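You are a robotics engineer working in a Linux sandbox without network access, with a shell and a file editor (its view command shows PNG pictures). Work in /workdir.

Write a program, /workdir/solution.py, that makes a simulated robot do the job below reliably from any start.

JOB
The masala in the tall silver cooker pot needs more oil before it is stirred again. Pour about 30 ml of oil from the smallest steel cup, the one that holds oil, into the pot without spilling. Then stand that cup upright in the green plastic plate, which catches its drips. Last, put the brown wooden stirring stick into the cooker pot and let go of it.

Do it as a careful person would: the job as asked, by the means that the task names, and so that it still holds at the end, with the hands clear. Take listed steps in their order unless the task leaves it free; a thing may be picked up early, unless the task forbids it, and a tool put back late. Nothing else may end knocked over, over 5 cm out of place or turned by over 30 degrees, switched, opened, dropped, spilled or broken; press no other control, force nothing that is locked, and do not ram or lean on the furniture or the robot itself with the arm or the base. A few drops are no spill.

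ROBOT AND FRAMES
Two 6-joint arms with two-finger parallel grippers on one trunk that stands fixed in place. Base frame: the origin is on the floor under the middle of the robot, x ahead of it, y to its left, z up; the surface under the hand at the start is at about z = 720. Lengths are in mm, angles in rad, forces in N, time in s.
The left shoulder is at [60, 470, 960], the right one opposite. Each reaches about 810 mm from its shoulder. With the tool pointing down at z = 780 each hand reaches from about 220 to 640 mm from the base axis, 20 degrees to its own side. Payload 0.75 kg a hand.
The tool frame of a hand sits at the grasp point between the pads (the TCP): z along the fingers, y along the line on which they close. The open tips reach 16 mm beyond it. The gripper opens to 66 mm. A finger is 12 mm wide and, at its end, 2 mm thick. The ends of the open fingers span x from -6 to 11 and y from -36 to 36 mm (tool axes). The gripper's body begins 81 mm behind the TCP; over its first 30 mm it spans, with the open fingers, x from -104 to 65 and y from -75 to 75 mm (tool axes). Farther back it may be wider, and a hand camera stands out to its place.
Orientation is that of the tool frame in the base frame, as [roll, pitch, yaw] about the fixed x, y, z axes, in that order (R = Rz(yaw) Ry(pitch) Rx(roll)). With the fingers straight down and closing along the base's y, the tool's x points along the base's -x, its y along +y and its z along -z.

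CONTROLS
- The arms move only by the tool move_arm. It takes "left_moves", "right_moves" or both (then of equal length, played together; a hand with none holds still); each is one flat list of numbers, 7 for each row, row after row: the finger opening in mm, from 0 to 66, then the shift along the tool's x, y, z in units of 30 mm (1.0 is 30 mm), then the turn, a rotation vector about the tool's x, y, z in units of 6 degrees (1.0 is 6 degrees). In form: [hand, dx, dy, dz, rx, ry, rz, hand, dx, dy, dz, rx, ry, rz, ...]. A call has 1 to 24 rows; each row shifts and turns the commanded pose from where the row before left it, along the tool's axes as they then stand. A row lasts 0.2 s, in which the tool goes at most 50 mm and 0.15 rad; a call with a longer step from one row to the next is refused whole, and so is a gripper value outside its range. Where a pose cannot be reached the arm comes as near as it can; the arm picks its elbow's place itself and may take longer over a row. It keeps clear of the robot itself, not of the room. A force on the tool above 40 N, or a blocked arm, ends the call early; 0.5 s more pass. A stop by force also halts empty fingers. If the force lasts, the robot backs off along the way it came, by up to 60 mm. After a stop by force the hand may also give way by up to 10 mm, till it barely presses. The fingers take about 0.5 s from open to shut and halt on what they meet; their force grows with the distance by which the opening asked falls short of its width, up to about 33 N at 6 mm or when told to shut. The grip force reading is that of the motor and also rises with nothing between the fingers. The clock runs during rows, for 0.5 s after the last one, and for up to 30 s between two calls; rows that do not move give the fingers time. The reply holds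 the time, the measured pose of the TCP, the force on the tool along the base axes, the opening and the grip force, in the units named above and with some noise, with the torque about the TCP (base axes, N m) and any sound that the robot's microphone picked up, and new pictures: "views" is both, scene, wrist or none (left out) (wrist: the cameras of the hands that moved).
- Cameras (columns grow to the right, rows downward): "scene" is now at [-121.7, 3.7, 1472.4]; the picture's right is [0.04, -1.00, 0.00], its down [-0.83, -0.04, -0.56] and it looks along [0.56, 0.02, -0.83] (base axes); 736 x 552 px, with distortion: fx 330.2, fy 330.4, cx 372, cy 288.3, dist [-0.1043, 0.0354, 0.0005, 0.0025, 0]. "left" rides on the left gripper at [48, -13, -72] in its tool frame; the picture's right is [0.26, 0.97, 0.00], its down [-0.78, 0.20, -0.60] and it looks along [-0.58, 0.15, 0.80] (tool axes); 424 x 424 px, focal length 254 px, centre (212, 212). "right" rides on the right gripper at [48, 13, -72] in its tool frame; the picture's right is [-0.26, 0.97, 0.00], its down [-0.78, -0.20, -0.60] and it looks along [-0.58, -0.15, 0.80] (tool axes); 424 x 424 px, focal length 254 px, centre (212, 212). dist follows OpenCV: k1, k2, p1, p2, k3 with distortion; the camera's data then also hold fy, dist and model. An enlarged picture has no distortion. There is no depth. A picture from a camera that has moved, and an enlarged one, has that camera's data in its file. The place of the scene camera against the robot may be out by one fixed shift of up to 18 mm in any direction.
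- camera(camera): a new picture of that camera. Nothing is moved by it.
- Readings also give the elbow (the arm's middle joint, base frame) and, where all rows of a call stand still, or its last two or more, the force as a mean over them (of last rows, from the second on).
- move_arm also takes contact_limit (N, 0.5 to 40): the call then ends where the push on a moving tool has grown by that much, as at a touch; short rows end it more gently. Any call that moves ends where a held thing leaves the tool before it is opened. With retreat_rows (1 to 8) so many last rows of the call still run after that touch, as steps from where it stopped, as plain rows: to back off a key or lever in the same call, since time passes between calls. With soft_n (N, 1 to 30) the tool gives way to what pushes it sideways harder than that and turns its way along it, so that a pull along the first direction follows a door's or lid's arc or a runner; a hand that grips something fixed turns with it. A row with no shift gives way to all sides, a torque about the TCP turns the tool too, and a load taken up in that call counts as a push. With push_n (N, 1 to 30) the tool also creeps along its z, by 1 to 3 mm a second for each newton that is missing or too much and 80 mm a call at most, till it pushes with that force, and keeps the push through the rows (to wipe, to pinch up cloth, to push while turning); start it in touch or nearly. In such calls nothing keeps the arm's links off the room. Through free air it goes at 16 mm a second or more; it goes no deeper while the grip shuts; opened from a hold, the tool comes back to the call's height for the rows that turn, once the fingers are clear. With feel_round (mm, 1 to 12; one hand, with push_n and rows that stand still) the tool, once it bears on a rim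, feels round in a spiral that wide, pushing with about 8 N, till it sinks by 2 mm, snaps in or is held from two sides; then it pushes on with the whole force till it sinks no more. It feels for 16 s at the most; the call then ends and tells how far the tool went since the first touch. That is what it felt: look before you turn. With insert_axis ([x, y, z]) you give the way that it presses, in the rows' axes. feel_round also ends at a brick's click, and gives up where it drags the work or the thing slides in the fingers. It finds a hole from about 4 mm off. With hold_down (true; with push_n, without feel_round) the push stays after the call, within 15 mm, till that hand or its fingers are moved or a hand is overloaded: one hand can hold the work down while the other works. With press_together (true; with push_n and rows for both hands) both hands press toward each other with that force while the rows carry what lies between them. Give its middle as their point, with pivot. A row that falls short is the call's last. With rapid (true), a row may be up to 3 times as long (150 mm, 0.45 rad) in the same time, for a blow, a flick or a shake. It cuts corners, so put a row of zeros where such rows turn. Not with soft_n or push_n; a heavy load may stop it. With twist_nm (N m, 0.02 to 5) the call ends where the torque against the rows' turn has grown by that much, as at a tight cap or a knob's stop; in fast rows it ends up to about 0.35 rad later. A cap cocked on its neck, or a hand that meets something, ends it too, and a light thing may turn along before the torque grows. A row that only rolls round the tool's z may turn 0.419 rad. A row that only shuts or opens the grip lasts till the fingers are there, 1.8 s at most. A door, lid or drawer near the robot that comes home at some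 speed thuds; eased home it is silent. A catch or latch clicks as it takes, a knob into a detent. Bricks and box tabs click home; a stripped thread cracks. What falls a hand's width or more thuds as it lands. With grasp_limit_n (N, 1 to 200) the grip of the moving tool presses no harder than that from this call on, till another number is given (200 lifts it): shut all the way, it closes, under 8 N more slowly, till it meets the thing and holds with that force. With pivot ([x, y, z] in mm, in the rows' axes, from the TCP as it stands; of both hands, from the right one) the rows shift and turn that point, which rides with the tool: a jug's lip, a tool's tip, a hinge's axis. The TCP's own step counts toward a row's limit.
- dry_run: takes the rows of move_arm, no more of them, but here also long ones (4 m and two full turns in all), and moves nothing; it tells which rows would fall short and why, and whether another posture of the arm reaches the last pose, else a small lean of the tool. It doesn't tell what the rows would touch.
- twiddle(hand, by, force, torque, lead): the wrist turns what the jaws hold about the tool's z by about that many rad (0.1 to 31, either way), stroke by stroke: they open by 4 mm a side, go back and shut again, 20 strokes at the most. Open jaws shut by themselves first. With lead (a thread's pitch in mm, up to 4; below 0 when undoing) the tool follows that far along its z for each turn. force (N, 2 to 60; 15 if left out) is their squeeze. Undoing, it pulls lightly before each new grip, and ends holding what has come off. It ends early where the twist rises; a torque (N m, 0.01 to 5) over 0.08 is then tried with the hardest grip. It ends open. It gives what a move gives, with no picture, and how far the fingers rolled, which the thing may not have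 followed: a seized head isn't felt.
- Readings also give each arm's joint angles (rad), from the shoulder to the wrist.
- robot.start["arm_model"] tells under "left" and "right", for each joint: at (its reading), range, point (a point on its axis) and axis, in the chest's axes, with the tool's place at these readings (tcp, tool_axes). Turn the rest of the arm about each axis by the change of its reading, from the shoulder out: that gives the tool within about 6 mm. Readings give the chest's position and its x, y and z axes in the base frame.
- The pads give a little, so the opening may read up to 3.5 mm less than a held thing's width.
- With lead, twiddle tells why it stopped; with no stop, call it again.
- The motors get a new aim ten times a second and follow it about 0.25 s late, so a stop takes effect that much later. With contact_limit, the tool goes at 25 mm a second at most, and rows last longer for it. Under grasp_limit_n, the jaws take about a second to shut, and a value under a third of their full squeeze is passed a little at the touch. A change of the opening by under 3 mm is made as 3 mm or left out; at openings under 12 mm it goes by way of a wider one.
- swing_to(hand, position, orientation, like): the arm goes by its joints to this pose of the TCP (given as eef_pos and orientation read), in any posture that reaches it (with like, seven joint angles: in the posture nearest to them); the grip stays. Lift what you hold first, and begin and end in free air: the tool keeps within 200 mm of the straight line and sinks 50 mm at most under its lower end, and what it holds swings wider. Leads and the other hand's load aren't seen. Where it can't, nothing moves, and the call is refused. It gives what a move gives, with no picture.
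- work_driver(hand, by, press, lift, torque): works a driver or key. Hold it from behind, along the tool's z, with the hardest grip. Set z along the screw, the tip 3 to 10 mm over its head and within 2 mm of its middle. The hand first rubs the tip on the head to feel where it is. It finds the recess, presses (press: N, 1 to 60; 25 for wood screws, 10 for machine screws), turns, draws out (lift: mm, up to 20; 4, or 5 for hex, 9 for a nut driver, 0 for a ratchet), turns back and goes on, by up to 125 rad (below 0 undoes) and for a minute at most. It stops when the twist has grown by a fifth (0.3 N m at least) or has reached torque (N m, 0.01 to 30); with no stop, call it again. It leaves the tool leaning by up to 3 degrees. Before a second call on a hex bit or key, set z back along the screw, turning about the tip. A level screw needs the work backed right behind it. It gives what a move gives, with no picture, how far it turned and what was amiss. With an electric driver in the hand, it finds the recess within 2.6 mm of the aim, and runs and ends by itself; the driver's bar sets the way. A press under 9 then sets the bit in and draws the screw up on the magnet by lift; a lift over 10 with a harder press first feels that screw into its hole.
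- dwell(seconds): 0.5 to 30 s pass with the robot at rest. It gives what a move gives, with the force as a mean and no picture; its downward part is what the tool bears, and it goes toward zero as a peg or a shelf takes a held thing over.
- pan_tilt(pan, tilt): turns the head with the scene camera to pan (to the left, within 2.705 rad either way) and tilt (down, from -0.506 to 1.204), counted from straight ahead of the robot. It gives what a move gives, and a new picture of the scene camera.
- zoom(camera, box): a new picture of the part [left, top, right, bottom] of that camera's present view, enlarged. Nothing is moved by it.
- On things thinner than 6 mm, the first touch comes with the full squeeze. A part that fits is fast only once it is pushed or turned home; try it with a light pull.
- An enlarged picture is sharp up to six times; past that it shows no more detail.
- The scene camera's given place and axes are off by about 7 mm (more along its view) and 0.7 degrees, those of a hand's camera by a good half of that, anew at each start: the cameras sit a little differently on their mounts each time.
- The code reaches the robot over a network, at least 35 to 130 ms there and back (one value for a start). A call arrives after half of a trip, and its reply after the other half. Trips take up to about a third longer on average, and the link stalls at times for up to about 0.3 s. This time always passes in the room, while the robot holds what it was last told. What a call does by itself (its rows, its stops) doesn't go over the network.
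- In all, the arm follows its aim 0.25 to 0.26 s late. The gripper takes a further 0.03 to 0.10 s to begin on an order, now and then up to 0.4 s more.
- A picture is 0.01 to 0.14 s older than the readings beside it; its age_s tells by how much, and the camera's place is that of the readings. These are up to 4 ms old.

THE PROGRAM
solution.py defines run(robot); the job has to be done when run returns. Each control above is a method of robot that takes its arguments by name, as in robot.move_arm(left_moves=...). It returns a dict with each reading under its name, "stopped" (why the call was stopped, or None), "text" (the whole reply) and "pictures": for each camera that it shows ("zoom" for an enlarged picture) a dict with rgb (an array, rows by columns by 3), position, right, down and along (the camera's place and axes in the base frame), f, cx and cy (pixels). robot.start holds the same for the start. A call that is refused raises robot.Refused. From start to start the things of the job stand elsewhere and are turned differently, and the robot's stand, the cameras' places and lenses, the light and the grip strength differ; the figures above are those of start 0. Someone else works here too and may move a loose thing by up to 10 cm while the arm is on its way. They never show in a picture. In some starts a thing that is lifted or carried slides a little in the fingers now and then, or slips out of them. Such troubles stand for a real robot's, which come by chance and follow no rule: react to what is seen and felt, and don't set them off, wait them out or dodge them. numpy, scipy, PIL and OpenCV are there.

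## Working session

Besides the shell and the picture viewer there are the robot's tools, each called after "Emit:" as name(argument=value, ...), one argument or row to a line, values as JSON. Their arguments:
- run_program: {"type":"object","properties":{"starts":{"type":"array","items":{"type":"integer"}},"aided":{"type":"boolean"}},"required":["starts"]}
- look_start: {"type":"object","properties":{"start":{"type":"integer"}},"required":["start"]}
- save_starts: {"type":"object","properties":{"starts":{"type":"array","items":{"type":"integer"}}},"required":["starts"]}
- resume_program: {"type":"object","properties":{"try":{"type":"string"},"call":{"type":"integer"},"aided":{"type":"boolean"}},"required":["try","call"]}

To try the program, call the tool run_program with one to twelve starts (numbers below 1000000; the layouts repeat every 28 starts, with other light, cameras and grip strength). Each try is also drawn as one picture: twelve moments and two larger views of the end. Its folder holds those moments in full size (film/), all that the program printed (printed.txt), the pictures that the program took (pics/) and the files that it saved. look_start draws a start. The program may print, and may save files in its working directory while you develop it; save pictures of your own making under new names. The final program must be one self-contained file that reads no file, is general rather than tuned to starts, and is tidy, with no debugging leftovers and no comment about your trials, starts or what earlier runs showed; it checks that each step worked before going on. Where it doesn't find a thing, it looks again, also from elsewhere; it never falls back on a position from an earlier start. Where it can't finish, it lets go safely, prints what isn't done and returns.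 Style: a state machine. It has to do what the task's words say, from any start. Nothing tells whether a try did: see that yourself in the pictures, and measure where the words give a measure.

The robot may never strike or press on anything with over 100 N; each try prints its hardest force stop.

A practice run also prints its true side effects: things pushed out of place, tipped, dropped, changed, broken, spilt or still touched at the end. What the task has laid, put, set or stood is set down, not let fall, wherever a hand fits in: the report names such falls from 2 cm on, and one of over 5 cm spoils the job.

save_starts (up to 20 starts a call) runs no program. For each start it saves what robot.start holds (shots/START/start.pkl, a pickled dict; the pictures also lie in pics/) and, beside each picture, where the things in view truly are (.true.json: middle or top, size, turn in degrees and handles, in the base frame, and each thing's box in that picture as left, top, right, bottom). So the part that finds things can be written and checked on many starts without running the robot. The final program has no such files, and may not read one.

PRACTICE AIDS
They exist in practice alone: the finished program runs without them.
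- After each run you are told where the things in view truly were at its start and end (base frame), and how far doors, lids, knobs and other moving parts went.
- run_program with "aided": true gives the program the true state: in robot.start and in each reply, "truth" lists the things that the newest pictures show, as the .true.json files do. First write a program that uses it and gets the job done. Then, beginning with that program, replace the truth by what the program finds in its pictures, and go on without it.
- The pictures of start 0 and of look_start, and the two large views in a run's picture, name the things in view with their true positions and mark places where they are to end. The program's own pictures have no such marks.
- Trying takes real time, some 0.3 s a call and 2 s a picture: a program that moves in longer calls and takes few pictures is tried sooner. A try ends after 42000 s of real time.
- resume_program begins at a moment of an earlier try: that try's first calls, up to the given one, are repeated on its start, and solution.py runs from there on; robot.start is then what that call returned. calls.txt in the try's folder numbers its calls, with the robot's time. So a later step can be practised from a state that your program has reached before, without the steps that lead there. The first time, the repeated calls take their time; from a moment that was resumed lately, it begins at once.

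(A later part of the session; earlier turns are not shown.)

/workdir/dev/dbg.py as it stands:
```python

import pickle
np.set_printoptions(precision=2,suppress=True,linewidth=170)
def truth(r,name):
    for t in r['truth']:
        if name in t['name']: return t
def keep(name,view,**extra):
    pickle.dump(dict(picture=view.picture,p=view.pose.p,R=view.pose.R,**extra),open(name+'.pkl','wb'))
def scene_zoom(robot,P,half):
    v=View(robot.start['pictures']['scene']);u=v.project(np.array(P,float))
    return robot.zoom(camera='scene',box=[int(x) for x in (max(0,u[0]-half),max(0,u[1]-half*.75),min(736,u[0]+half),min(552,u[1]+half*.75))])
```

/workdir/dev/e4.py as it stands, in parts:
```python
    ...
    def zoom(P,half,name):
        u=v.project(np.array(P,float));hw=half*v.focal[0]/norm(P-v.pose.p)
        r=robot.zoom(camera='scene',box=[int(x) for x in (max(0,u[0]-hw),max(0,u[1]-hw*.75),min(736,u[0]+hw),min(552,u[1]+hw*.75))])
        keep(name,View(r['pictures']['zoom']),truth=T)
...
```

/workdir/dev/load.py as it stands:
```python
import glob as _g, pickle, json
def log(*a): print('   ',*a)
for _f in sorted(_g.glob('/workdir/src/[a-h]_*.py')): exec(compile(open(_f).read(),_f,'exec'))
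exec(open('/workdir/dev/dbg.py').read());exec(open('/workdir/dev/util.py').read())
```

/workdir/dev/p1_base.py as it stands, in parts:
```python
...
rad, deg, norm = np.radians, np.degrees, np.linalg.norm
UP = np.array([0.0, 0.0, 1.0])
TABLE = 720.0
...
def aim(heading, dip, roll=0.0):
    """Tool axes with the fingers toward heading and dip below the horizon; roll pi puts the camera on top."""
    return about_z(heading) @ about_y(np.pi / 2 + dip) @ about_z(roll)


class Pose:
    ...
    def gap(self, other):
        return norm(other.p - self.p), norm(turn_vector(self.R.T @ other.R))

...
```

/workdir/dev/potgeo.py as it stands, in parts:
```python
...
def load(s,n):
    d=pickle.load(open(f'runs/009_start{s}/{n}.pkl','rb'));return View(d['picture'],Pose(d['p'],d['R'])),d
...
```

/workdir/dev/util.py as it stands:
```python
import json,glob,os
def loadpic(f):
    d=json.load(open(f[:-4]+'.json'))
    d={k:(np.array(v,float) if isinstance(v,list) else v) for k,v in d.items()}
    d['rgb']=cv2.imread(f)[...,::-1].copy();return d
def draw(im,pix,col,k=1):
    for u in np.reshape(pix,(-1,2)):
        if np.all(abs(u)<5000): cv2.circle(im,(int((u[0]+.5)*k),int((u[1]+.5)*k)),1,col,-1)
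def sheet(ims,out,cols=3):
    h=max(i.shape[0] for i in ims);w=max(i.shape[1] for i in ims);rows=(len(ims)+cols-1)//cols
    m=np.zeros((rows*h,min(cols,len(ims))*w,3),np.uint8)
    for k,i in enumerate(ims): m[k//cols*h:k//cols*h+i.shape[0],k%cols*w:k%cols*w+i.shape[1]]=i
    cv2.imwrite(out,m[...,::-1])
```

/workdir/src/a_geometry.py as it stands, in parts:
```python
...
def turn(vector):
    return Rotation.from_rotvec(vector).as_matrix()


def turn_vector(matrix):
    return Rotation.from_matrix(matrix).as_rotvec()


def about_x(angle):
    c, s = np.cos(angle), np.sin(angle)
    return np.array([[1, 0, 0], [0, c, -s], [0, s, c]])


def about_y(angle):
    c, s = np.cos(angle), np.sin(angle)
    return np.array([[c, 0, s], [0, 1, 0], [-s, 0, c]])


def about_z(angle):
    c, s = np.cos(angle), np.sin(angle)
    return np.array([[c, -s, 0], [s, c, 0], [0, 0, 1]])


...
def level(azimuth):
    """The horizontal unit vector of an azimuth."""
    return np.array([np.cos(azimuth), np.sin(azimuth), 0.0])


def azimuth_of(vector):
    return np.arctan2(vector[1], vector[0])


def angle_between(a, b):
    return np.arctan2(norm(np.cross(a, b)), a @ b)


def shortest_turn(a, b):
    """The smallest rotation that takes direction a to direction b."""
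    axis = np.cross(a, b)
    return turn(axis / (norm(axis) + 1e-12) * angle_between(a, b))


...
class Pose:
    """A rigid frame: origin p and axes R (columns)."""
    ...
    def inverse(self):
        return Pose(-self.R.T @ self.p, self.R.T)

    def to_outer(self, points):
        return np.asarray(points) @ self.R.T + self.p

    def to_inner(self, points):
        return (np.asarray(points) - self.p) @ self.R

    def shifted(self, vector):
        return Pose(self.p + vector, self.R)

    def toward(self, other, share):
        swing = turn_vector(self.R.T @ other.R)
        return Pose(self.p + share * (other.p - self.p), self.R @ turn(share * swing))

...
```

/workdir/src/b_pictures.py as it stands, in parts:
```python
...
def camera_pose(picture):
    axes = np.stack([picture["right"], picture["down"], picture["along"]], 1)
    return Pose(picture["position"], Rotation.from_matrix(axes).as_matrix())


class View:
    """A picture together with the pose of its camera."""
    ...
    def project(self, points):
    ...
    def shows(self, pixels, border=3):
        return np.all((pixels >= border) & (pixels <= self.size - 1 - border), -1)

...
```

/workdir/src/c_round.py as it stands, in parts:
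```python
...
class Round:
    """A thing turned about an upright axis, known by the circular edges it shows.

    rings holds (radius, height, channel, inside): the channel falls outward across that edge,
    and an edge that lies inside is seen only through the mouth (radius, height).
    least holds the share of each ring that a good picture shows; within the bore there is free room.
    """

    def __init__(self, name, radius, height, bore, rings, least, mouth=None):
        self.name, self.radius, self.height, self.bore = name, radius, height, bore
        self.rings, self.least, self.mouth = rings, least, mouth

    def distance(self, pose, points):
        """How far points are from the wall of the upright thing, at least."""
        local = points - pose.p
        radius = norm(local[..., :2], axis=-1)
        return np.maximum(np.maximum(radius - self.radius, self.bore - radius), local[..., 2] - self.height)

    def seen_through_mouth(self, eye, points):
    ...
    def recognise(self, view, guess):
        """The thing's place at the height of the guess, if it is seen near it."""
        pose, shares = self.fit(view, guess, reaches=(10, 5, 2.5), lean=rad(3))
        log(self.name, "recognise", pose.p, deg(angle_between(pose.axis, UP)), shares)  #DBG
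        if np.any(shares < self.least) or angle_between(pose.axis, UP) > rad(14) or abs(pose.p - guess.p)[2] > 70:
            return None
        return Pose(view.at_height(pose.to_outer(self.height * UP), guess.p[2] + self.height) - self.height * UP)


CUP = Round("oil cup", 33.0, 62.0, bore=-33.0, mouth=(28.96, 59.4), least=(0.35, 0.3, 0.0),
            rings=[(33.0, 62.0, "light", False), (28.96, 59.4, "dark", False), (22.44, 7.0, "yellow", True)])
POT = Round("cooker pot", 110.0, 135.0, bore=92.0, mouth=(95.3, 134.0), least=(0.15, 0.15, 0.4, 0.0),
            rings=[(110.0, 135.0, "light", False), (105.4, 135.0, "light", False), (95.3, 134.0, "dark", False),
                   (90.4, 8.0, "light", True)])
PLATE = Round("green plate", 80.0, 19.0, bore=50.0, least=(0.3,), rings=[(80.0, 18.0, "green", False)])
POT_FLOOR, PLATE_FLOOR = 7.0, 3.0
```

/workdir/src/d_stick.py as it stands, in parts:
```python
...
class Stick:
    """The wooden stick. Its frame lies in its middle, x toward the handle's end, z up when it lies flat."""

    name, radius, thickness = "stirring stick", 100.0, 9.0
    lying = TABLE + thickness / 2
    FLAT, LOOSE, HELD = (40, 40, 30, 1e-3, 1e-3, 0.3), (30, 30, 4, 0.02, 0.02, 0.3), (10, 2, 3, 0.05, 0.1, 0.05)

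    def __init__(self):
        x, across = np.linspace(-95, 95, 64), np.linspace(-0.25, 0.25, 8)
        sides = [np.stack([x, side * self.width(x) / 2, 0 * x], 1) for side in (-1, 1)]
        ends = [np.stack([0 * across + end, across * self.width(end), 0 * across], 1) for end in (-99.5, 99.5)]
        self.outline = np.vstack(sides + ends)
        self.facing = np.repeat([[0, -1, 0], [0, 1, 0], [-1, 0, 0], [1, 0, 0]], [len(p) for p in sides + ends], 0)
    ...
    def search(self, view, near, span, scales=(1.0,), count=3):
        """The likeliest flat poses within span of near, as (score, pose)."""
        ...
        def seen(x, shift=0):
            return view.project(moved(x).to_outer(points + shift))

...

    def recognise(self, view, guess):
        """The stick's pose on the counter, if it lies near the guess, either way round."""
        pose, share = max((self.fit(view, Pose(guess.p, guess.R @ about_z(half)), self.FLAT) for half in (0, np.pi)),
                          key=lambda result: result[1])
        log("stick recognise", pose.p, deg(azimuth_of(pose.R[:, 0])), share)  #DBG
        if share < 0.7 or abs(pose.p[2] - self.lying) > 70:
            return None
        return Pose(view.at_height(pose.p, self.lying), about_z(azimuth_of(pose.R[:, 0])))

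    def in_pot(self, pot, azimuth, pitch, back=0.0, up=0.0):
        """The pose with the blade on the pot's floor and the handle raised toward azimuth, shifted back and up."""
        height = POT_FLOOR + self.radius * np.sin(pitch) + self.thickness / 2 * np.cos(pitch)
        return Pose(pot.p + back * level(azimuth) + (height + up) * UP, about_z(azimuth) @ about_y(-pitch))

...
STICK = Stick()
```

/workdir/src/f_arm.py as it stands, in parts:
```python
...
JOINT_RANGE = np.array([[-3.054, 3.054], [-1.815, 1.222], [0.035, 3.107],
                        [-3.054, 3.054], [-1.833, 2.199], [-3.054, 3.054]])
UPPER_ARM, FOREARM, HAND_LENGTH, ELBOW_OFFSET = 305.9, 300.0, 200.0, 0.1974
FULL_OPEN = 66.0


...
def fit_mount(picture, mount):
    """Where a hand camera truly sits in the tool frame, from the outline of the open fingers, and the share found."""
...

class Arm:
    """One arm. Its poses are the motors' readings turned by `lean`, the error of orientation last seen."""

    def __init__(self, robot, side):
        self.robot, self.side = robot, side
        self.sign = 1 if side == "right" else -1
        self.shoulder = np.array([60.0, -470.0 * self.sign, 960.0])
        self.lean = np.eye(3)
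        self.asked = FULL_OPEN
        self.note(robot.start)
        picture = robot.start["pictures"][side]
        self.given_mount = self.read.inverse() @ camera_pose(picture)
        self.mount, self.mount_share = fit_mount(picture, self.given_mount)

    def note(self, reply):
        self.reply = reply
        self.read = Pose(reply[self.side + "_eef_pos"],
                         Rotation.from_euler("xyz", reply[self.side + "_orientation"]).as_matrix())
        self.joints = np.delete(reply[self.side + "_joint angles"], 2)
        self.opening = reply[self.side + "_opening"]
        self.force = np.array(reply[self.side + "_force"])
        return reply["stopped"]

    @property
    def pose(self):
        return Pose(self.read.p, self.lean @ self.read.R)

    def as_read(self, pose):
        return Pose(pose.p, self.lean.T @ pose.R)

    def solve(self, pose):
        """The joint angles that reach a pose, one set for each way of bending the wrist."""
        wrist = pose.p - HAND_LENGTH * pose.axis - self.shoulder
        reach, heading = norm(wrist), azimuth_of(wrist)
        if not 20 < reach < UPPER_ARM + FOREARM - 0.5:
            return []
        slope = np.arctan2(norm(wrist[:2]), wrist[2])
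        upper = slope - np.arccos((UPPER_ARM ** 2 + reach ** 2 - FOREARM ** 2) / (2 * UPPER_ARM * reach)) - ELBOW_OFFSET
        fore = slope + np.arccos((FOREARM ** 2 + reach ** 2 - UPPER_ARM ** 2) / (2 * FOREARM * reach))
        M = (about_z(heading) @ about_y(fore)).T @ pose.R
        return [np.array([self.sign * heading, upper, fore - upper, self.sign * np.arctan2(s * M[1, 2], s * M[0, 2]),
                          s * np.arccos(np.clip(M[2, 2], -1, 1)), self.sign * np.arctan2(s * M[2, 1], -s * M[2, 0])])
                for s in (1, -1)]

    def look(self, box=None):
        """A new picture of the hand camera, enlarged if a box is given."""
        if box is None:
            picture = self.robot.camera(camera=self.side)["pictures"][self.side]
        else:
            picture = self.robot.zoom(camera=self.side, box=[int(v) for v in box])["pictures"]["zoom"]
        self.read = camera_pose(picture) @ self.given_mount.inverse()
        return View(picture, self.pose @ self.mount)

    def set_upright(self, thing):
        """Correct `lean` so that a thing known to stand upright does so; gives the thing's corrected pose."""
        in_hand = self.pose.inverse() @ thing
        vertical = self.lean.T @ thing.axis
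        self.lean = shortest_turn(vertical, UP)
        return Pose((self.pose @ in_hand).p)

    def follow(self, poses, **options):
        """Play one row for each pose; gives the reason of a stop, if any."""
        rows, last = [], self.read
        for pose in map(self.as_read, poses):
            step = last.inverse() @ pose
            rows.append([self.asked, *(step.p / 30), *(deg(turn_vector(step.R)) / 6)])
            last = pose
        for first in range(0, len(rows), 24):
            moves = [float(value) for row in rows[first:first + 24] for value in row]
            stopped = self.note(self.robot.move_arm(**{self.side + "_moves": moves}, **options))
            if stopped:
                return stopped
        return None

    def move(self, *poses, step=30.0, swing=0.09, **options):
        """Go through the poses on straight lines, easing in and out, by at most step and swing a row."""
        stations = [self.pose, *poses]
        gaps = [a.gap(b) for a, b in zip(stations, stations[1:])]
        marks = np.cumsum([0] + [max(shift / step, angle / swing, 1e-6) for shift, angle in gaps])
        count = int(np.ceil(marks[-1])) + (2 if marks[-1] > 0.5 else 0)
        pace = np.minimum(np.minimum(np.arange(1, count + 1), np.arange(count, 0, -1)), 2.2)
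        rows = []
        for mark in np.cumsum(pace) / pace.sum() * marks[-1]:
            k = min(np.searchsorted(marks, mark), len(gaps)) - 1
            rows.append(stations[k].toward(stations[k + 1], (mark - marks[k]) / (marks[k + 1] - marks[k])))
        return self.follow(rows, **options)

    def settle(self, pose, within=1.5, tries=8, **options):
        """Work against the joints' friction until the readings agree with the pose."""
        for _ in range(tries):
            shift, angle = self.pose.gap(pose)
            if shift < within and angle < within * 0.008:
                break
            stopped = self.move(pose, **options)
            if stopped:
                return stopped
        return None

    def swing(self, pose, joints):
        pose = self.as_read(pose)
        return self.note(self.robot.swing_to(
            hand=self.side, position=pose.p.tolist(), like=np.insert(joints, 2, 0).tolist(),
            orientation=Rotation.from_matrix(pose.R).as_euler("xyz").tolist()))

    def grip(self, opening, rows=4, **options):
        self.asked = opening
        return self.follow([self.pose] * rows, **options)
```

```bash
cd /workdir; python3 - <<'EOF'
s=open('src/c_round.py').read()
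s=s.replace('''    def recognise(self, view, guess):
        """The thing's place at the height of the guess, if it is seen near it."""''','''    def recognise(self, view, guess, hidden=0.0):
        """The thing's place at the height of the guess, if it is seen near it; that share of it may be hidden."""''')
s=s.replace('''        if np.any(shares < self.least) or angle_between(pose.axis, UP) > rad(14) or abs(pose.p - guess.p)[2] > 70:
''','''        upright = angle_between(pose.axis, UP) < rad(14) and abs(pose.p - guess.p)[2] < 70
        if not upright or np.any(shares < np.multiply(self.least, 1 - hidden)):
''')
s=s.replace('least=(0.35, 0.3, 0.0)','least=(0.7, 0.55, 0.0)').replace('least=(0.15, 0.15, 0.4, 0.0)','least=(0.2, 0.2, 0.55, 0.0)').replace('least=(0.3,)','least=(0.6,)')
open('src/c_round.py','w').write(s)
s=open('src/d_stick.py').read()
s=s.replace('''    def recognise(self, view, guess):
        """The stick's pose on the counter, if it lies near the guess, either way round."""''','''    def recognise(self, view, guess, hidden=0.0):
        """The stick's pose on the counter, if it lies near the guess either way round; that share may be hidden."""''')
s=s.replace('if share < 0.7 or','if share < 0.8 * (1 - hidden) or')
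open('src/d_stick.py','w').write(s)

s=open('src/f_arm.py').read()
i=s.index('class Arm:')
head=s[:i].replace('''FULL_OPEN = 66.0
''','''FULL_OPEN, EASY_REACH = 66.0, 582.0


class Setback(Exception):
    """A step has not worked."""


def polyline(*corners):
    return np.vstack([np.linspace(a, b, int(norm(np.subtract(a, b)) / 12) + 2) for a, b in zip(corners, corners[1:])])


def mirrored(points):
    return np.vstack([points, points * [1, -1, 1]])


# Edges of the hand in tool axes: the rail, the cameras on both sides of it, and the half-open fingers.
HAND_BODY = mirrored(np.vstack([
    polyline([27, 0, -81], [27, 75, -81], [-27, 75, -81], [-27, 0, -81]),
    polyline([27, 75, -111], [-27, 75, -111]),
    polyline([52, 0, -67], [52, 28, -67], [69, 28, -84], [69, 0, -84]),
    polyline([-106, 0, -94], [-106, 23, -94], [-119, 23, -121], [-119, 0, -121]),
    polyline([-106, 23, -94], [-65, 23, -113])]))
HAND_FINGERS = mirrored(np.vstack([polyline([8, 23, 17], [28, 62, -81]), polyline([-2, 21, 17], [-32, 30, -70])]))
''')
open('src/f_arm.py','w').write(head+'''class Arm:
    """One arm. Its poses are the motors' readings turned by `lean`, the error of orientation last seen."""

    def __init__(self, robot, side):
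        self.robot, self.side = robot, side
        self.sign = 1 if side == "right" else -1
        self.shoulder = np.array([60.0, -470.0 * self.sign, 960.0])
        self.rest = Pose(self.shoulder + [250, 0, 120], aim(0, np.pi / 2))
        self.lean = np.eye(3)
        self.asked = FULL_OPEN
        self.note(robot.start)
        picture = robot.start["pictures"][side]
        self.given_mount = self.read.inverse() @ camera_pose(picture)
        self.mount, share = fit_mount(picture, self.given_mount)
        log(side, "mount share", share, self.mount.p - self.given_mount.p)  #DBG
        if share < 0.5:
            self.mount = self.given_mount

    def note(self, reply):
        self.read = Pose(reply[self.side + "_eef_pos"],
                         Rotation.from_euler("xyz", reply[self.side + "_orientation"]).as_matrix())
        self.opening = reply[self.side + "_opening"]
        self.reply = reply  #DBG
        return reply["stopped"]

    @property
    def pose(self):
        return Pose(self.read.p, self.lean @ self.read.R)

    def as_read(self, pose):
        return Pose(pose.p, self.lean.T @ pose.R)

    def radial(self, point):
        return azimuth_of(point - self.shoulder)

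    # Kinematics. The wrist is always bent the same way, so any two postures can be joined joint by joint.

    def solve(self, pose):
        """The joint angles that come nearest to a pose, and how much farther the arm could stretch."""
        pose = self.as_read(pose)
        wrist = pose.p - HAND_LENGTH * pose.axis - self.shoulder
        reach, heading = np.clip(norm(wrist), 20, UPPER_ARM + FOREARM - 0.1), azimuth_of(wrist)
        slope = np.arctan2(norm(wrist[:2]), wrist[2])
        upper = slope - np.arccos((UPPER_ARM ** 2 + reach ** 2 - FOREARM ** 2) / (2 * UPPER_ARM * reach)) - ELBOW_OFFSET
        fore = slope + np.arccos((FOREARM ** 2 + reach ** 2 - UPPER_ARM ** 2) / (2 * FOREARM * reach))
        M = (about_z(heading) @ about_y(fore)).T @ pose.R
        joints = [heading, upper, fore - upper,
                  np.arctan2(M[1, 2], M[0, 2]), np.arccos(np.clip(M[2, 2], -1, 1)), np.arctan2(M[2, 1], -M[2, 0])]
        return np.array(joints), UPPER_ARM + FOREARM - norm(wrist)

    def pose_at(self, joints):
        heading, upper, elbow, twist, bend, roll = joints
        fore = about_z(heading) @ about_y(upper + elbow)
        R = fore @ about_z(twist) @ about_y(bend) @ about_z(roll)
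        elbow_place = self.shoulder + UPPER_ARM * about_z(heading) @ about_y(upper + ELBOW_OFFSET) @ UP
        return Pose(elbow_place + FOREARM * fore[:, 2] + HAND_LENGTH * R[:, 2], self.lean @ R)

    def raised(self, pose, height):
        """The pose at that height, drawn toward the shoulder if it would be out of easy reach."""
        pose = pose.shifted((height - pose.p[2]) * UP)
        wrist = pose.p - HAND_LENGTH * pose.axis - self.shoulder
        excess = norm(wrist[:2]) - np.sqrt(max(EASY_REACH ** 2 - wrist[2] ** 2, 0))
        return pose.shifted(-max(excess, 0) * level(azimuth_of(wrist)))

    def ease(self, poses, things, load=None):
        """How well the arm can go straight through the poses: 1 with room to spare, below 0 if it cannot.

        things holds (kind, pose) for what stands about, and load the points of a held thing in tool axes.
        """
        path = [a.toward(b, share) for a, b in zip(poses, poses[1:]) for share in (0, 1 / 3, 2 / 3)] + [poses[-1]]
        joints, stretch = (np.array(part) for part in zip(*map(self.solve, path)))
        if np.any(abs(np.diff(joints, axis=0)) > np.pi):
            return -9.0
        body = np.array([pose.to_outer(HAND_BODY) for pose in path])
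        whole = np.vstack([HAND_BODY, HAND_FINGERS] + ([] if load is None else [load]))
        whole = np.array([pose.to_outer(whole) for pose in path])
        rooms = [np.min(joints - JOINT_RANGE[:, 0]) / rad(14), np.min(JOINT_RANGE[:, 1] - joints) / rad(14),
                 (joints[:, 4].min() - rad(6)) / rad(16), (stretch.min() - 3) / 20, (body[..., 2].min() - TABLE - 5) / 25]
        rooms += [kind.distance(pose, whole).min() / kind.berth for kind, pose in things]
        return min(*rooms, 1.0)

    # Looking

    def look(self):
        picture = self.robot.camera(camera=self.side)["pictures"][self.side]
        self.read = camera_pose(picture) @ self.given_mount.inverse()
        return View(picture, self.pose @ self.mount)

    def viewpoint(self, target, distance):
        """The steepest pose in easy reach from which the hand camera faces a target at that distance."""
        for dip in rad(np.arange(95, 50, -5)):
            R = aim(self.radial(target) + self.sign * 0.2, dip)
            pose = Pose(target - R @ (self.mount.p + distance * self.mount.axis), R)
            if norm(pose.p - HAND_LENGTH * pose.axis - self.shoulder) < EASY_REACH:
                break
        return self.raised(pose, pose.p[2])

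    def set_upright(self, thing):
        """Correct `lean` so that a thing known to stand upright does so; gives the thing's corrected pose."""
        in_hand = self.pose.inverse() @ thing
        self.lean = shortest_turn(self.lean.T @ thing.axis, UP)
        return Pose((self.pose @ in_hand).p)

    # Moving

    def follow(self, poses, **options):
        """Play one row for each pose. A stop is a setback, unless a touch was asked for."""
        rows, last = [], self.read
        for pose in map(self.as_read, poses):
            step = last.inverse() @ pose
            rows.append([self.asked, *(step.p / 30), *(deg(turn_vector(step.R)) / 6)])
            last = pose
        for first in range(0, len(rows), 24):
            moves = [float(value) for row in rows[first:first + 24] for value in row]
            stopped = self.note(self.robot.move_arm(**{self.side + "_moves": moves}, **options))
            if stopped:
                log("STOPPED", stopped, self.reply[self.side + "_force"], self.read.p)  #DBG
                if "contact_limit" in options:
                    return
                raise Setback(f"the {self.side} arm was stopped: {stopped}")

    def move(self, *poses, step=30.0, swing=0.09, **options):
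        """Go through the poses on straight lines, easing in and out, by at most step and swing a row."""
        stations = [self.pose, *poses]
        gaps = [a.gap(b) for a, b in zip(stations, stations[1:])]
        marks = np.cumsum([0] + [max(shift / step, angle / swing, 1e-6) for shift, angle in gaps])
        count = int(np.ceil(marks[-1])) + (2 if marks[-1] > 0.5 else 0)
        pace = np.minimum(np.minimum(np.arange(1, count + 1), np.arange(count, 0, -1)), 2.2)
        pace = np.cumsum(pace) / pace.sum() * marks[-1]
        legs = np.minimum(np.searchsorted(marks, pace), len(gaps)) - 1
        rows = [stations[k].toward(stations[k + 1], (mark - marks[k]) / (marks[k + 1] - marks[k]))
                for k, mark in zip(legs, pace)]
        for first in range(0, len(rows), 24):
            self.follow(rows[first:first + 24], **options)

    def travel(self, pose, step=40.0):
        """Go to a pose joint by joint, which never winds the wrist against its stops."""
        start, end = self.solve(self.pose)[0], self.solve(pose)[0]
        self.move(*[self.pose_at(joints) for joints in np.linspace(start, end, 25)[1:]], step=step, swing=0.12)

    def settle(self, pose, within=1.5, tries=6, **options):
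        """Go to a pose, working against the joints' friction until the readings agree with it."""
        for _ in range(tries):
            shift, angle = self.pose.gap(pose)
            if shift < within and angle < within * 0.008:
                break
            self.move(pose, **options)

    def touch_down(self, pose, depth):
        """Sink along the vertical through a pose, by at most depth, until something bears the hand."""
        lowest = self.pose.p[2] - depth
        while self.pose.p[2] > lowest:
            height = self.pose.p[2]
            self.move(pose.shifted((height - 12 - pose.p[2]) * UP), step=4, contact_limit=9)
            log("touch", self.pose.p, height - self.pose.p[2], self.reply[self.side + "_force"])  #DBG
            if height - self.pose.p[2] < 2.0:
                return
        raise Setback(f"the {self.side} hand has met nothing on its way down")

    def grip(self, opening, rows=4):
        self.asked = opening
        self.follow([self.pose] * rows)

    def wait(self, seconds):
        self.note(self.robot.dwell(seconds=seconds))

    def park(self):
        """Rise, and leave the scene camera a free view of the counter."""
        if self.pose.gap(self.rest)[0] > 30:
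            if self.pose.p[2] < 930:
                self.move(self.raised(self.pose, 950))
            self.travel(self.rest)


''')
s=open('src/c_round.py').read()
s=s.replace('''    least holds the share of each ring that a good picture shows; within the bore there is free room.
    """

    def __init__(self, name, radius, height, bore, rings, least, mouth=None):
        self.name, self.radius, self.height, self.bore = name, radius, height, bore
''','''    least holds the share of each ring that a good picture shows. Within the bore there is free room,
    and berth is the distance that a hand likes to keep.
    """

    def __init__(self, name, radius, height, bore, berth, rings, least, mouth=None):
        self.name, self.radius, self.height, self.bore, self.berth = name, radius, height, bore, berth
''').replace('bore=-33.0,','bore=-33.0, berth=25.0,').replace('bore=92.0,','bore=92.0, berth=25.0,').replace('bore=50.0,','bore=50.0, berth=20.0,')
open('src/c_round.py','w').write(s)
EOF
cat > src/g_scene.py <<'EOF'
# ------------------------------------------------------------------ the scene camera

COUNTER, COUNTER_SPAN = np.array([400.0, 0.0, TABLE]), 750.0
SCALES = np.arange(0.84, 1.2, 0.04)


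class Scene:
    """The scene camera. Its places are all off by much the same amount, so they are best used as differences."""

    def __init__(self, robot):
        self.robot = robot
        self.pan, self.wide = None, None

    def overview(self, pan=0.0):
        if pan == self.pan:
            reply = self.robot.camera(camera="scene")
        else:
            reply = self.robot.pan_tilt(pan=pan, tilt=0.95)
        self.pan, self.wide = pan, View(reply["pictures"]["scene"])
        return self.wide

    def close_up(self, point, radius):
        """An enlarged picture of a ball round the point, or None if that is out of view."""
        pixel = self.wide.project(point)
        if not self.wide.shows(pixel):
            return None
        half = max(radius * self.wide.focal[0] / self.wide.pose.to_inner(point)[2], 46) * np.array([4 / 3, 1])
        half = np.minimum(half, self.wide.size / 2)
        pixel = np.clip(pixel, half, self.wide.size - half)
        box = [int(value) for value in (*(pixel - half), *(pixel + half))]
        return View(self.robot.zoom(camera="scene", box=box)["pictures"]["zoom"])

    def find_near(self, kind, place, span=130.0, hidden=0.0):
        """The thing's pose if it is within span of a place, else None."""
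        view = self.close_up(place.p + 0.5 * kind.height * UP, span + kind.radius)
        return view and find_in(view, kind, place.p, span, hidden=hidden)

    def find(self, kind, reachable):
        """Search the whole counter, turning the head if need be."""
        for pan in (0.0, 0.45, -0.45):
            for score, guess in kind.search(self.overview(pan), COUNTER, COUNTER_SPAN, count=6):
                if score > 0.2 and reachable(guess.p):
                    pose = self.find_near(kind, guess, span=50.0, hidden=0.25 if pan else 0.0)
                    if pose:
                        return pose
        return None


def find_in(view, kind, near, span, scales=(1.0,), hidden=0.0):
    """The pose of a thing that a picture shows within span of near, else None."""
    for score, guess in kind.search(view, near, span, scales, count=2):
        pose = kind.recognise(view, guess, hidden) if score > 0.12 else None
        if pose:
            return pose
    return None


EOF
python3 - <<'EOF'
s=open('/workdir/src/d_stick.py').read()
s=s.replace('name, radius, thickness = "stirring stick", 100.0, 9.0','name, radius, height = "stirring stick", 100.0, 9.0').replace('thickness / 2','height / 2')
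open('/workdir/src/d_stick.py','w').write(s)
EOF
cat > src/h_plans.py <<'EOF'
# ------------------------------------------------------------------ plans

def best_of(plans, what):
    """The plan with the highest merit out of (ease, cost, plan)."""
    ease, _, plan = max(plans, key=lambda option: option[0] - option[1])
    log("plan", what, "ease", ease, "cost", _)  #DBG
    if ease < 0:
        raise Setback(f"there is no safe way to {what}")
    return plan


# The cup is held low on its wall, from behind and above, with the hand camera looking into it.
CUP_GRIP = Pose([-8, 0, 26], aim(0, rad(50), np.pi))
CUP_APPROACH = ((30, 150), (40, 85), (35, 55), (17, 25), (0, 0))
CARRY_HEIGHT = TABLE + POT.height + 50


def cup_grip(cup, heading, back=0.0, up=0.0):
    return Pose(cup.p - back * level(heading) + up * UP, about_z(heading)) @ CUP_GRIP


def plan_cup_heading(arm, cup, things):
    """The best heading for the hand to take or leave the cup at a place."""
    def plans():
        for offset in range(8, 65, 4):
            heading = arm.radial(cup.p) + rad(offset)
            path = [cup_grip(cup, heading, *stage) for stage in CUP_APPROACH]
            path.append(arm.raised(path[-1], CARRY_HEIGHT + CUP_GRIP.p[2]))
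            yield arm.ease(path, things), abs(offset - 28) / 100, heading

    return best_of(plans(), "reach the cup's place")


class Tipping:
    """Tips the held cup about a spot over the pot, toward the side that the hand leaves free."""

    def __init__(self, arm, pot, nearer, higher, lip, offset):
        radial = arm.radial(pot.p)
        self.spot = pot.p + (POT.height + higher) * UP - nearer * level(radial)
        self.lip, self.heading = lip, radial + offset

    def cup(self, tilt):
        R = turn(tilt * np.cross(UP, level(self.lip)))
        R = about_z(self.heading - azimuth_of(R @ CUP_GRIP.axis)) @ R
        return Pose(self.spot - 38 * R[:, 2], R)


def plan_tipping(arm, pot, steepest):
    def plans():
        for nearer, higher, lip, offset in product((15, 30), (60, 78), (55, 68, 80), (14, 20, 28, 36)):
            tipping = Tipping(arm, pot, nearer, higher, rad(lip), rad(offset))
            path = [tipping.cup(tilt) @ CUP_GRIP for tilt in np.linspace(0, steepest, 5)]
            cost = (nearer - 15) / 150 + (higher - 60) / 150 + (lip - 55) / 150 + abs(offset - 20) / 150
            yield arm.ease(path, [(POT, pot)]), cost, tipping

    return best_of(plans(), "pour into the pot")


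# Ways for the stick into the pot, as (pitch in degrees, back, up); the last stage is common to all.
ENTRIES = (((40, 0, 155), (40, 0, 80), (37, 0, 30)),
           ((55, 0, 150), (50, 0, 70), (42, 0, 25)),
           ((8, 50, 160), (36, 30, 75), (38, 0, 45)))
STICK_AT_REST = (35, 0, 0)
STICK_APPROACH = (110, 50, 22)


def stick_grip(stick, along, pitch, side, flip):
    """The hand with its fingertips on the counter round the handle, along from the stick's middle.

    It leans back over the handle by pitch and aside by side; flip puts the hand camera on the blade's side.
    """
    R = about_x(side) @ about_y(pitch) @ about_x(np.pi) @ about_z(np.pi * flip)
    sunk = -min((R @ [x, y, 17.1])[2] for x in (-2, 8) for y in (-8, 8))
    tips = R @ [3, 0, 13]
    return stick @ Pose([along - tips[0], -tips[1], sunk - STICK.height / 2], R)


def stick_path(stages, pot, azimuth, in_hand):
    return [STICK.in_pot(pot, azimuth, rad(pitch), back, up) @ in_hand.inverse() for pitch, back, up in stages]


def entry_plans(arm, pot, in_hand, turns):
    """Ways to lay the stick into the pot, held as it is, as (ease, cost, (stages, azimuth of the handle))."""
    handle_forward = in_hand.R[0, 0] < 0
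    for (rank, entry), offset in product(enumerate(ENTRIES), turns):
        azimuth = arm.radial(pot.p) + rad(offset) + (0 if handle_forward else np.pi)
        stages = (*entry, STICK_AT_REST)
        path = stick_path(stages, pot, azimuth, in_hand)
        ends = np.array([pose.to_outer(in_hand.to_outer(polyline([-100, 0, 0], [100, 0, 0]))) for pose in path])
        ease = min(arm.ease(path, [(POT, pot)]), POT.distance(pot, ends).min() / 8)
        yield ease, rank / 20 + abs(offset) / 200, (stages, azimuth)


def plan_entry(arm, pot, in_hand):
    return best_of(entry_plans(arm, pot, in_hand, range(-45, 46, 15)), "lay the stick into the pot")


def plan_stick_grip(arm, stick, pot):
    """The grip (see stick_grip) that suits both taking the stick and laying it into the pot."""
    def plans():
        for flip, pitch, side in product((0, 1), range(-24, 46, 6), (0, -12, 12)):
            grip = (68.0, rad(pitch), rad(side), flip)
            pose = stick_grip(stick, *grip)
            ease = arm.ease([pose.shifted(STICK_APPROACH[0] * UP), pose], [(POT, pot)])
            if ease > 0:
                entries = entry_plans(arm, pot, pose.inverse() @ stick, (0,))
                ease = min(ease, max(entry_ease - cost for entry_ease, cost, _ in entries))
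            overhang = max(pose.to_outer(HAND_BODY)[:, 0].max() - 600, 0)
            yield ease, 0.15 * flip + abs(side) / 80 + abs(pitch - (0 if flip else 30)) / 300 + overhang / 500, grip

    return best_of(plans(), "take the stick")


EOF
cat > dev/plan1.py <<'EOF'
exec(open('dev/load.py').read())
import time
def log(*a): print(' '.join(f'{x:.2f}' if isinstance(x,float) else '' for x in a).strip(),end=' ')
def mk(side):
    a=Arm.__new__(Arm);a.sign=1 if side=='right' else -1;a.shoulder=np.array([60.,-470*a.sign,960]);a.lean=np.eye(3);return a
L,R=mk('left'),mk('right')
q=np.array([.3,.2,1.5,.7,.6,-1.]);print(L.solve(L.pose_at(q)))
for s in range(28):
    d=dict(truth=json.load(open(f'shots/{s}/pics/000_scene.true.json'))['things'])
    P=lambda n:Pose([*truth(d,n)['centre'][:2],720])
    pot,cup,plate=P('cooker'),P('oil cup'),P('green');t=truth(d,'stirring');st=Pose([*t['centre'][:2],724.5],about_z(rad(t['yaw'])))
    print(s,end=' ');t0=time.time()
    def T(f):
        try: return f()
        except Setback as e: print('FAIL',end=' ')
    h=T(lambda:plan_cup_heading(R,cup,[(POT,pot),(PLATE,plate)]));print('cup',h and round(deg(h-R.radial(cup.p))),end=' | ')
    h=T(lambda:plan_cup_heading(R,plate.shifted(3*UP),[(POT,pot),(PLATE,plate)]));print('plate',h and round(deg(h-R.radial(plate.p))),end=' | ')
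    tp=T(lambda:plan_tipping(R,pot,rad(85)));print('tip',tp and (round(deg(tp.lip)),round(deg(tp.heading-R.radial(pot.p))),round(tp.spot[2]),round(norm((tp.spot-pot.p)[:2]))),end=' | ')
    g=T(lambda:plan_stick_grip(L,st,pot))
    if g:
        print('grip',round(deg(g[1])),round(deg(g[2])),g[3],deg(L.solve(stick_grip(st,*g))[0][3:]).round(),end=' ')
        e=T(lambda:plan_entry(L,pot,stick_grip(st,*g).inverse()@st));print(e and (e[0][0][0],round((deg(e[1]-L.radial(pot.p))+90)%180-90)),end=' ')
    print('%.1fs'%(time.time()-t0))
EOF
python3 dev/plan1.py
```

```text
(array([ 0.3,  0.2,  1.5,  0.7,  0.6, -1. ]), np.float64(124.01664714722847))
0 0.99  0.00 cup 28 | 0.67  0.00 plate 28 | 1.00  0.00 tip (55, 20, 915, 15) | 0.90  0.33 grip -6 0 1 [  3.  58. -31.] 1.00  0.07 (40, -15) 0.2s
1 0.99  0.00 cup 28 | 0.67  0.00 plate 28 | 1.00  0.00 tip (55, 20, 915, 15) | 0.92  0.15 grip 0 0 1 [   0.   21. -115.] 1.00  0.00 (40, 0) 0.3s
2 0.54  0.00 cup 28 | 0.67  0.00 plate 28 | 1.00  0.00 tip (55, 20, 915, 15) | 1.00  0.15 grip 0 0 1 [ -0.  33. -56.] 1.00  0.00 (40, 0) 0.3s
3 0.99  0.08 cup 36 | 0.67  0.00 plate 28 | 1.00  0.00 tip (55, 20, 915, 15) | 1.00  0.17 grip 6 0 1 [ 13.  26. 102.] 1.00  0.00 (40, 0) 0.3s
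4 0.96  0.12 cup 40 | 0.67  0.00 plate 28 | 1.00  0.00 tip (55, 20, 915, 15) | 0.90  0.06 grip 12 0 0 [-22.  33. 100.] 1.00  0.10 (8, 0) 0.3s
5 0.99  0.00 cup 28 | 0.67  0.00 plate 28 | 1.00  0.00 tip (55, 20, 915, 15) | 0.95  0.32 grip 6 12 1 [ -38.   22. -115.] 0.95  0.00 (40, 0) 0.3s
6 0.99  0.16 cup 44 | 0.67  0.00 plate 28 | 1.00  0.00 tip (55, 20, 915, 15) | 0.89  0.17 grip -6 0 1 [  14.   20. -142.] 1.00  0.00 (40, 0) 0.3s
7 0.99  0.00 cup 28 | 0.67  0.00 plate 28 | 1.00  0.00 tip (55, 20, 915, 15) | 1.00  0.21 grip 0 0 1 [ -0.  52. -89.] 1.00  0.00 (40, 0) 0.3s
8 0.99  0.00 cup 28 | 0.67  0.00 plate 28 | 1.00  0.00 tip (55, 20, 915, 15) | 0.97  0.21 grip 18 0 1 [-55.  22. -43.] 0.97  0.00 (40, 0) 0.3s
9 0.99  0.00 cup 28 | 0.67  0.00 plate 28 | 1.00  0.00 tip (55, 20, 915, 15) | 0.75  0.02 grip 24 0 0 [-96.  22. 159.] 0.75  0.00 (40, 0) 0.3s
10 0.99  0.24 cup 52 | 0.67  0.00 plate 28 | 1.00  0.00 tip (55, 20, 915, 15) | 0.95  0.32 grip 6 12 1 [-24.  27. -94.] 0.95  0.00 (40, 0) 0.3s
11 0.99  0.00 cup 28 | 0.67  0.00 plate 28 | 1.00  0.00 tip (55, 20, 915, 15) | 0.73  0.30 grip 0 12 1 [-19.  27. 152.] 0.73  0.00 (40, 0) 0.2s
12 0.99  0.28 cup 56 | 0.67  0.00 plate 28 | 1.00  0.00 tip (55, 20, 915, 15) | 1.00  0.17 grip -6 0 1 [   4.   44. -153.] 1.00  0.00 (40, 0) 0.3s
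13 0.99  0.00 cup 28 | 0.67  0.00 plate 28 | 1.00  0.00 tip (55, 20, 915, 15) | 0.95  0.32 grip 6 12 1 [-30.  24. -96.] 0.95  0.00 (40, 0) 0.3s
14 0.99  0.00 cup 28 | 0.67  0.00 plate 28 | 1.00  0.00 tip (55, 20, 915, 15) | 1.00  0.15 grip 0 0 1 [   0.   27. -144.] 1.00  0.00 (40, 0) 0.3s
15 0.99  0.20 cup 48 | 0.67  0.00 plate 28 | 1.00  0.00 tip (55, 20, 915, 15) | 0.95  0.32 grip 6 12 1 [ -1.  24. 118.] 0.95  0.00 (40, 0) 0.2s
16 0.99  0.12 cup 40 | 0.67  0.00 plate 28 | 1.00  0.00 tip (55, 20, 915, 15) | 1.00  0.15 grip 0 0 1 [  0.  28. 109.] 1.00  0.00 (40, 0) 0.3s
17 0.99  0.00 cup 28 | 0.67  0.00 plate 28 | 1.00  0.00 tip (55, 20, 915, 15) | 0.95  0.32 grip 6 -12 1 [21. 27. 88.] 0.95  0.00 (40, 0) 0.3s
18 0.99  0.00 cup 28 | 0.67  0.00 plate 28 | 1.00  0.00 tip (55, 20, 915, 15) | 1.00  0.17 grip 6 0 1 [ -13.   25. -105.] 1.00  0.00 (40, 0) 0.3s
19 0.99  0.08 cup 36 | 0.67  0.00 plate 28 | 1.00  0.00 tip (55, 20, 915, 15) | 0.94  0.17 grip -6 0 1 [  15.   21. -133.] 1.00  0.00 (40, 0) 0.3s
20 0.99  0.20 cup 48 | 0.67  0.00 plate 28 | 1.00  0.00 tip (55, 20, 915, 15) | 0.21  0.19 grip 42 12 0 [  97.   36. -165.] 0.21  0.00 (40, 0) 0.1s
21 0.99  0.00 cup 28 | 0.67  0.00 plate 28 | 1.00  0.00 tip (55, 20, 915, 15) | 0.90  0.08 grip 12 0 0 [   9.   62. -144.] 1.00  0.10 (8, 0) 0.3s
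22 0.99  0.00 cup 28 | 0.67  0.00 plate 28 | 1.00  0.00 tip (55, 20, 915, 15) | 0.89  0.04 grip 18 0 0 [-26.  45. 114.] 0.89  0.00 (40, 0) 0.3s
23 0.99  0.08 cup 36 | 0.67  0.00 plate 28 | 1.00  0.00 tip (55, 20, 915, 15) | 0.89  0.30 grip -6 0 1 [  3.  58. -26.] 1.00  0.07 (40, -15) 0.2s
24 0.99  0.08 cup 36 | 0.67  0.00 plate 28 | 1.00  0.00 tip (55, 20, 915, 15) | 1.00  0.16 grip 0 0 1 [-0. 52. 51.] 1.00  0.00 (40, 0) 0.3s
25 0.97  0.20 cup 48 | 0.67  0.00 plate 28 | 1.00  0.00 tip (55, 20, 915, 15) | 1.00  0.17 grip -6 0 1 [-12.  29.  92.] 1.00  0.00 (40, 0) 0.3s
26 0.99  0.08 cup 36 | 0.67  0.00 plate 28 | 1.00  0.00 tip (55, 20, 915, 15) | 1.00  0.15 grip 0 0 1 [-0. 48. 43.] 1.00  0.00 (40, 0) 0.3s
27 0.99  0.36 cup 64 | 0.67  0.00 plate 28 | 1.00  0.00 tip (55, 20, 915, 15) | 1.00  0.15 grip 0 0 1 [-0. 49. 58.] 1.00  0.00 (40, 0) 0.3s
```

```bash
cd /workdir; python3 - <<'EOF'
s=open('src/h_plans.py').read()
s=s.replace('''            yield arm.ease(path, things), abs(offset - 28) / 100, heading
''','''            yield arm.ease(path, things), abs(offset - 28) / 100 + overhang(path[-2], cup.p[0] + 30) / 60, heading
''')
s=s.replace('''# The cup is held low''','''def overhang(pose, limit):
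    """How far the hand's body reaches beyond a line toward the crowded back of the counter."""
    return max(pose.to_outer(HAND_BODY)[:, 0].max() - limit, 0)


# The cup is held low''')
i=s.index('def plan_entry')
s=s[:i]+'''def plan_entry(arm, pot, in_hand):
    return best_of(entry_plans(arm, pot, in_hand, range(-165, 166, 15)), "lay the stick into the pot")


def plan_stick_grip(arm, stick, pot):
    """The grip (see stick_grip) that suits both taking the stick and laying it into the pot."""
    def plans():
        for along, pitch, side, flip in product((68, 82), range(-24, 46, 6), (0, -10, 10), (0, 1)):
            grip = (along, rad(pitch), rad(side), flip)
            pose = stick_grip(stick, *grip)
            ease = arm.ease([pose.shifted(-STICK_APPROACH[0] * pose.axis), pose], [(POT, pot)])
            cost = (along - 68) / 100 + abs(pitch - (0 if flip else 30)) / 300 + abs(side) / 40 + 0.15 * flip
            yield ease, cost + overhang(pose, 600) / 500, grip

    def with_entry(ease, cost, grip):
        entries = entry_plans(arm, pot, stick_grip(stick, *grip).inverse() @ stick, (0, -45, 45, -135, 135))
        entry_ease, entry_cost, _ = max(entries, key=merit)
        return min(ease, entry_ease), cost + entry_cost, grip

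    return best_of([with_entry(*plan) for plan in sorted(plans(), key=merit)[-30:]], "take the stick")


'''
s=s.replace('''def best_of(plans, what):
    """The plan with the highest merit out of (ease, cost, plan)."""
    ease, _, plan = max(plans, key=lambda option: option[0] - option[1])
''','''def merit(option):
    ease, cost, _ = option
    return ease - cost - (ease < 0)


def best_of(options, what):
    """The best plan out of (ease, cost, plan)."""
    ease, _, plan = max(options, key=merit)
''')
open('src/h_plans.py','w').write(s)
s=open('src/c_round.py').read()
s=s.replace('bore=50.0, berth=20.0','bore=50.0, berth=14.0')
open('src/c_round.py','w').write(s)
s=open('dev/plan1.py').read().replace("print('grip',","print('grip',g[0],")
open('dev/plan1.py','w').write(s)
EOF
python3 dev/plan1.py
```

```text
(array([ 0.3,  0.2,  1.5,  0.7,  0.6, -1. ]), np.float64(124.01664714722847))
0 0.99  0.00 cup 28 | 0.96  0.29 plate 24 | 1.00  0.00 tip (55, 20, 915, 15) | 0.90  0.33 grip 68 -6 0 1 [  3.  58. -31.] 1.00  0.07 (40, -15) 0.6s
1 0.99  0.11 cup 28 | 0.96  0.35 plate 24 | 1.00  0.00 tip (55, 20, 915, 15) | 0.92  0.15 grip 68 0 0 1 [   0.   21. -115.] 1.00  0.00 (40, 0) 0.6s
2 0.78  0.28 cup 24 | 0.96  0.00 plate 28 | 1.00  0.00 tip (55, 20, 915, 15) | 1.00  0.15 grip 68 0 0 1 [ -0.  33. -56.] 1.00  0.00 (40, 0) 0.6s
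3 0.78  0.27 cup 24 | 0.96  0.33 plate 24 | 1.00  0.00 tip (55, 20, 915, 15) | 1.00  0.17 grip 68 6 0 1 [ 13.  26. 102.] 1.00  0.00 (40, 0) 0.6s
4 0.78  0.04 cup 28 | 0.96  0.06 plate 24 | 1.00  0.00 tip (55, 20, 915, 15) | 1.00  0.16 grip 68 12 0 0 [-22.  33. 100.] 1.00  0.10 (8, 0) 0.6s
5 0.99  0.06 cup 28 | 0.96  0.53 plate 24 | 1.00  0.00 tip (55, 20, 915, 15) | 0.75  0.38 grip 68 0 0 1 [   0.   18. -161.] 1.00  0.15 (40, -30) 0.7s
6 0.78  0.05 cup 24 | 0.96  0.05 plate 24 | 1.00  0.00 tip (55, 20, 915, 15) | 0.89  0.17 grip 68 -6 0 1 [  14.   20. -142.] 1.00  0.00 (40, 0) 0.7s
7 0.99  0.23 cup 28 | 0.96  0.49 plate 24 | 1.00  0.00 tip (55, 20, 915, 15) | 1.00  0.21 grip 68 0 0 1 [ -0.  52. -89.] 1.00  0.00 (40, 0) 0.7s
8 0.99  0.02 cup 28 | 0.96  0.38 plate 24 | 1.00  0.00 tip (55, 20, 915, 15) | 0.97  0.21 grip 68 18 0 1 [-55.  22. -43.] 0.97  0.00 (40, 0) 0.7s
9 0.99  0.13 cup 28 | 0.96  0.52 plate 24 | 1.00  0.00 tip (55, 20, 915, 15) | 0.75  0.02 grip 68 24 0 0 [-96.  22. 159.] 0.75  0.00 (40, 0) 0.7s
10 0.78  0.08 cup 24 | 0.96  0.08 plate 24 | 1.00  0.00 tip (55, 20, 915, 15) | 0.81  0.28 grip 68 24 0 1 [-95.  23. -10.] 0.81  0.05 (55, 0) 0.7s
11 0.99  0.02 cup 28 | 0.96  0.28 plate 20 | 1.00  0.00 tip (55, 20, 915, 15) | 0.66  0.40 grip 68 0 10 1 [-15.  28. 148.] 0.82  0.00 (40, 0) 0.7s
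12 0.78  0.00 cup 28 | 0.96  0.00 plate 28 | 1.00  0.00 tip (55, 20, 915, 15) | 1.00  0.17 grip 68 -6 0 1 [   4.   44. -153.] 1.00  0.00 (40, 0) 0.7s
13 0.99  0.18 cup 28 | 0.96  0.32 plate 24 | 1.00  0.00 tip (55, 20, 915, 15) | 0.81  0.28 grip 68 24 0 1 [-115.   24.    2.] 0.81  0.05 (55, 0) 0.7s
14 0.99  0.00 cup 28 | 0.96  0.28 plate 24 | 1.00  0.00 tip (55, 20, 915, 15) | 1.00  0.15 grip 68 0 0 1 [   0.   27. -144.] 1.00  0.00 (40, 0) 0.7s
15 0.78  0.27 cup 24 | 0.96  0.18 plate 24 | 1.00  0.00 tip (55, 20, 915, 15) | 1.00  0.42 grip 68 6 10 1 [  2.  27. 116.] 1.00  0.00 (40, 0) 0.7s
16 0.78  0.25 cup 24 | 0.96  0.25 plate 20 | 1.00  0.00 tip (55, 20, 915, 15) | 1.00  0.15 grip 68 0 0 1 [  0.  28. 109.] 1.00  0.00 (40, 0) 0.7s
17 0.99  0.15 cup 28 | 0.96  0.55 plate 24 | 1.00  0.00 tip (55, 20, 915, 15) | 0.81  0.28 grip 68 24 0 1 [84. 24.  9.] 0.81  0.05 (55, 0) 0.7s
18 0.99  0.10 cup 28 | 0.96  0.44 plate 24 | 1.00  0.00 tip (55, 20, 915, 15) | 1.00  0.17 grip 68 6 0 1 [ -13.   25. -105.] 1.00  0.00 (40, 0) 0.7s
19 0.78  0.20 cup 24 | 0.96  0.29 plate 24 | 1.00  0.00 tip (55, 20, 915, 15) | 0.94  0.17 grip 68 -6 0 1 [  15.   21. -133.] 1.00  0.00 (40, 0) 0.6s
20 0.78  0.00 cup 28 | 0.96  0.03 plate 28 | 1.00  0.00 tip (55, 20, 915, 15) | 0.09  0.29 grip 68 42 10 0 [  93.   36. -160.] 0.25  0.00 (40, 0) 0.6s
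21 0.99  0.28 cup 28 | 0.96  0.54 plate 24 | 1.00  0.00 tip (55, 20, 915, 15) | 1.00  0.18 grip 68 12 0 0 [   9.   62. -144.] 1.00  0.10 (8, 0) 0.7s
22 0.99  0.36 cup 28 | 0.96  0.65 plate 24 | 1.00  0.00 tip (55, 20, 915, 15) | 0.89  0.04 grip 68 18 0 0 [-26.  45. 114.] 0.89  0.00 (40, 0) 0.7s
23 0.78  0.26 cup 24 | 0.96  0.34 plate 24 | 1.00  0.00 tip (55, 20, 915, 15) | 0.89  0.30 grip 68 -6 0 1 [  3.  58. -26.] 1.00  0.07 (40, -15) 0.7s
24 0.98  0.18 cup 32 | 0.96  0.13 plate 24 | 1.00  0.00 tip (55, 20, 915, 15) | 1.00  0.16 grip 68 0 0 1 [-0. 52. 51.] 1.00  0.00 (40, 0) 0.7s
25 0.78  0.16 cup 24 | 0.96  0.04 plate 24 | 1.00  0.00 tip (55, 20, 915, 15) | 1.00  0.17 grip 68 -6 0 1 [-12.  29.  92.] 1.00  0.00 (40, 0) 0.7s
26 0.99  0.08 cup 32 | 0.92  0.05 plate 28 | 1.00  0.00 tip (55, 20, 915, 15) | 1.00  0.15 grip 68 0 0 1 [-0. 48. 43.] 1.00  0.00 (40, 0) 0.7s
27 0.78  0.24 cup 24 | 0.96  0.04 plate 24 | 1.00  0.00 tip (55, 20, 915, 15) | 1.00  0.15 grip 68 0 0 1 [-0. 49. 58.] 1.00  0.00 (40, 0) 0.7s
```

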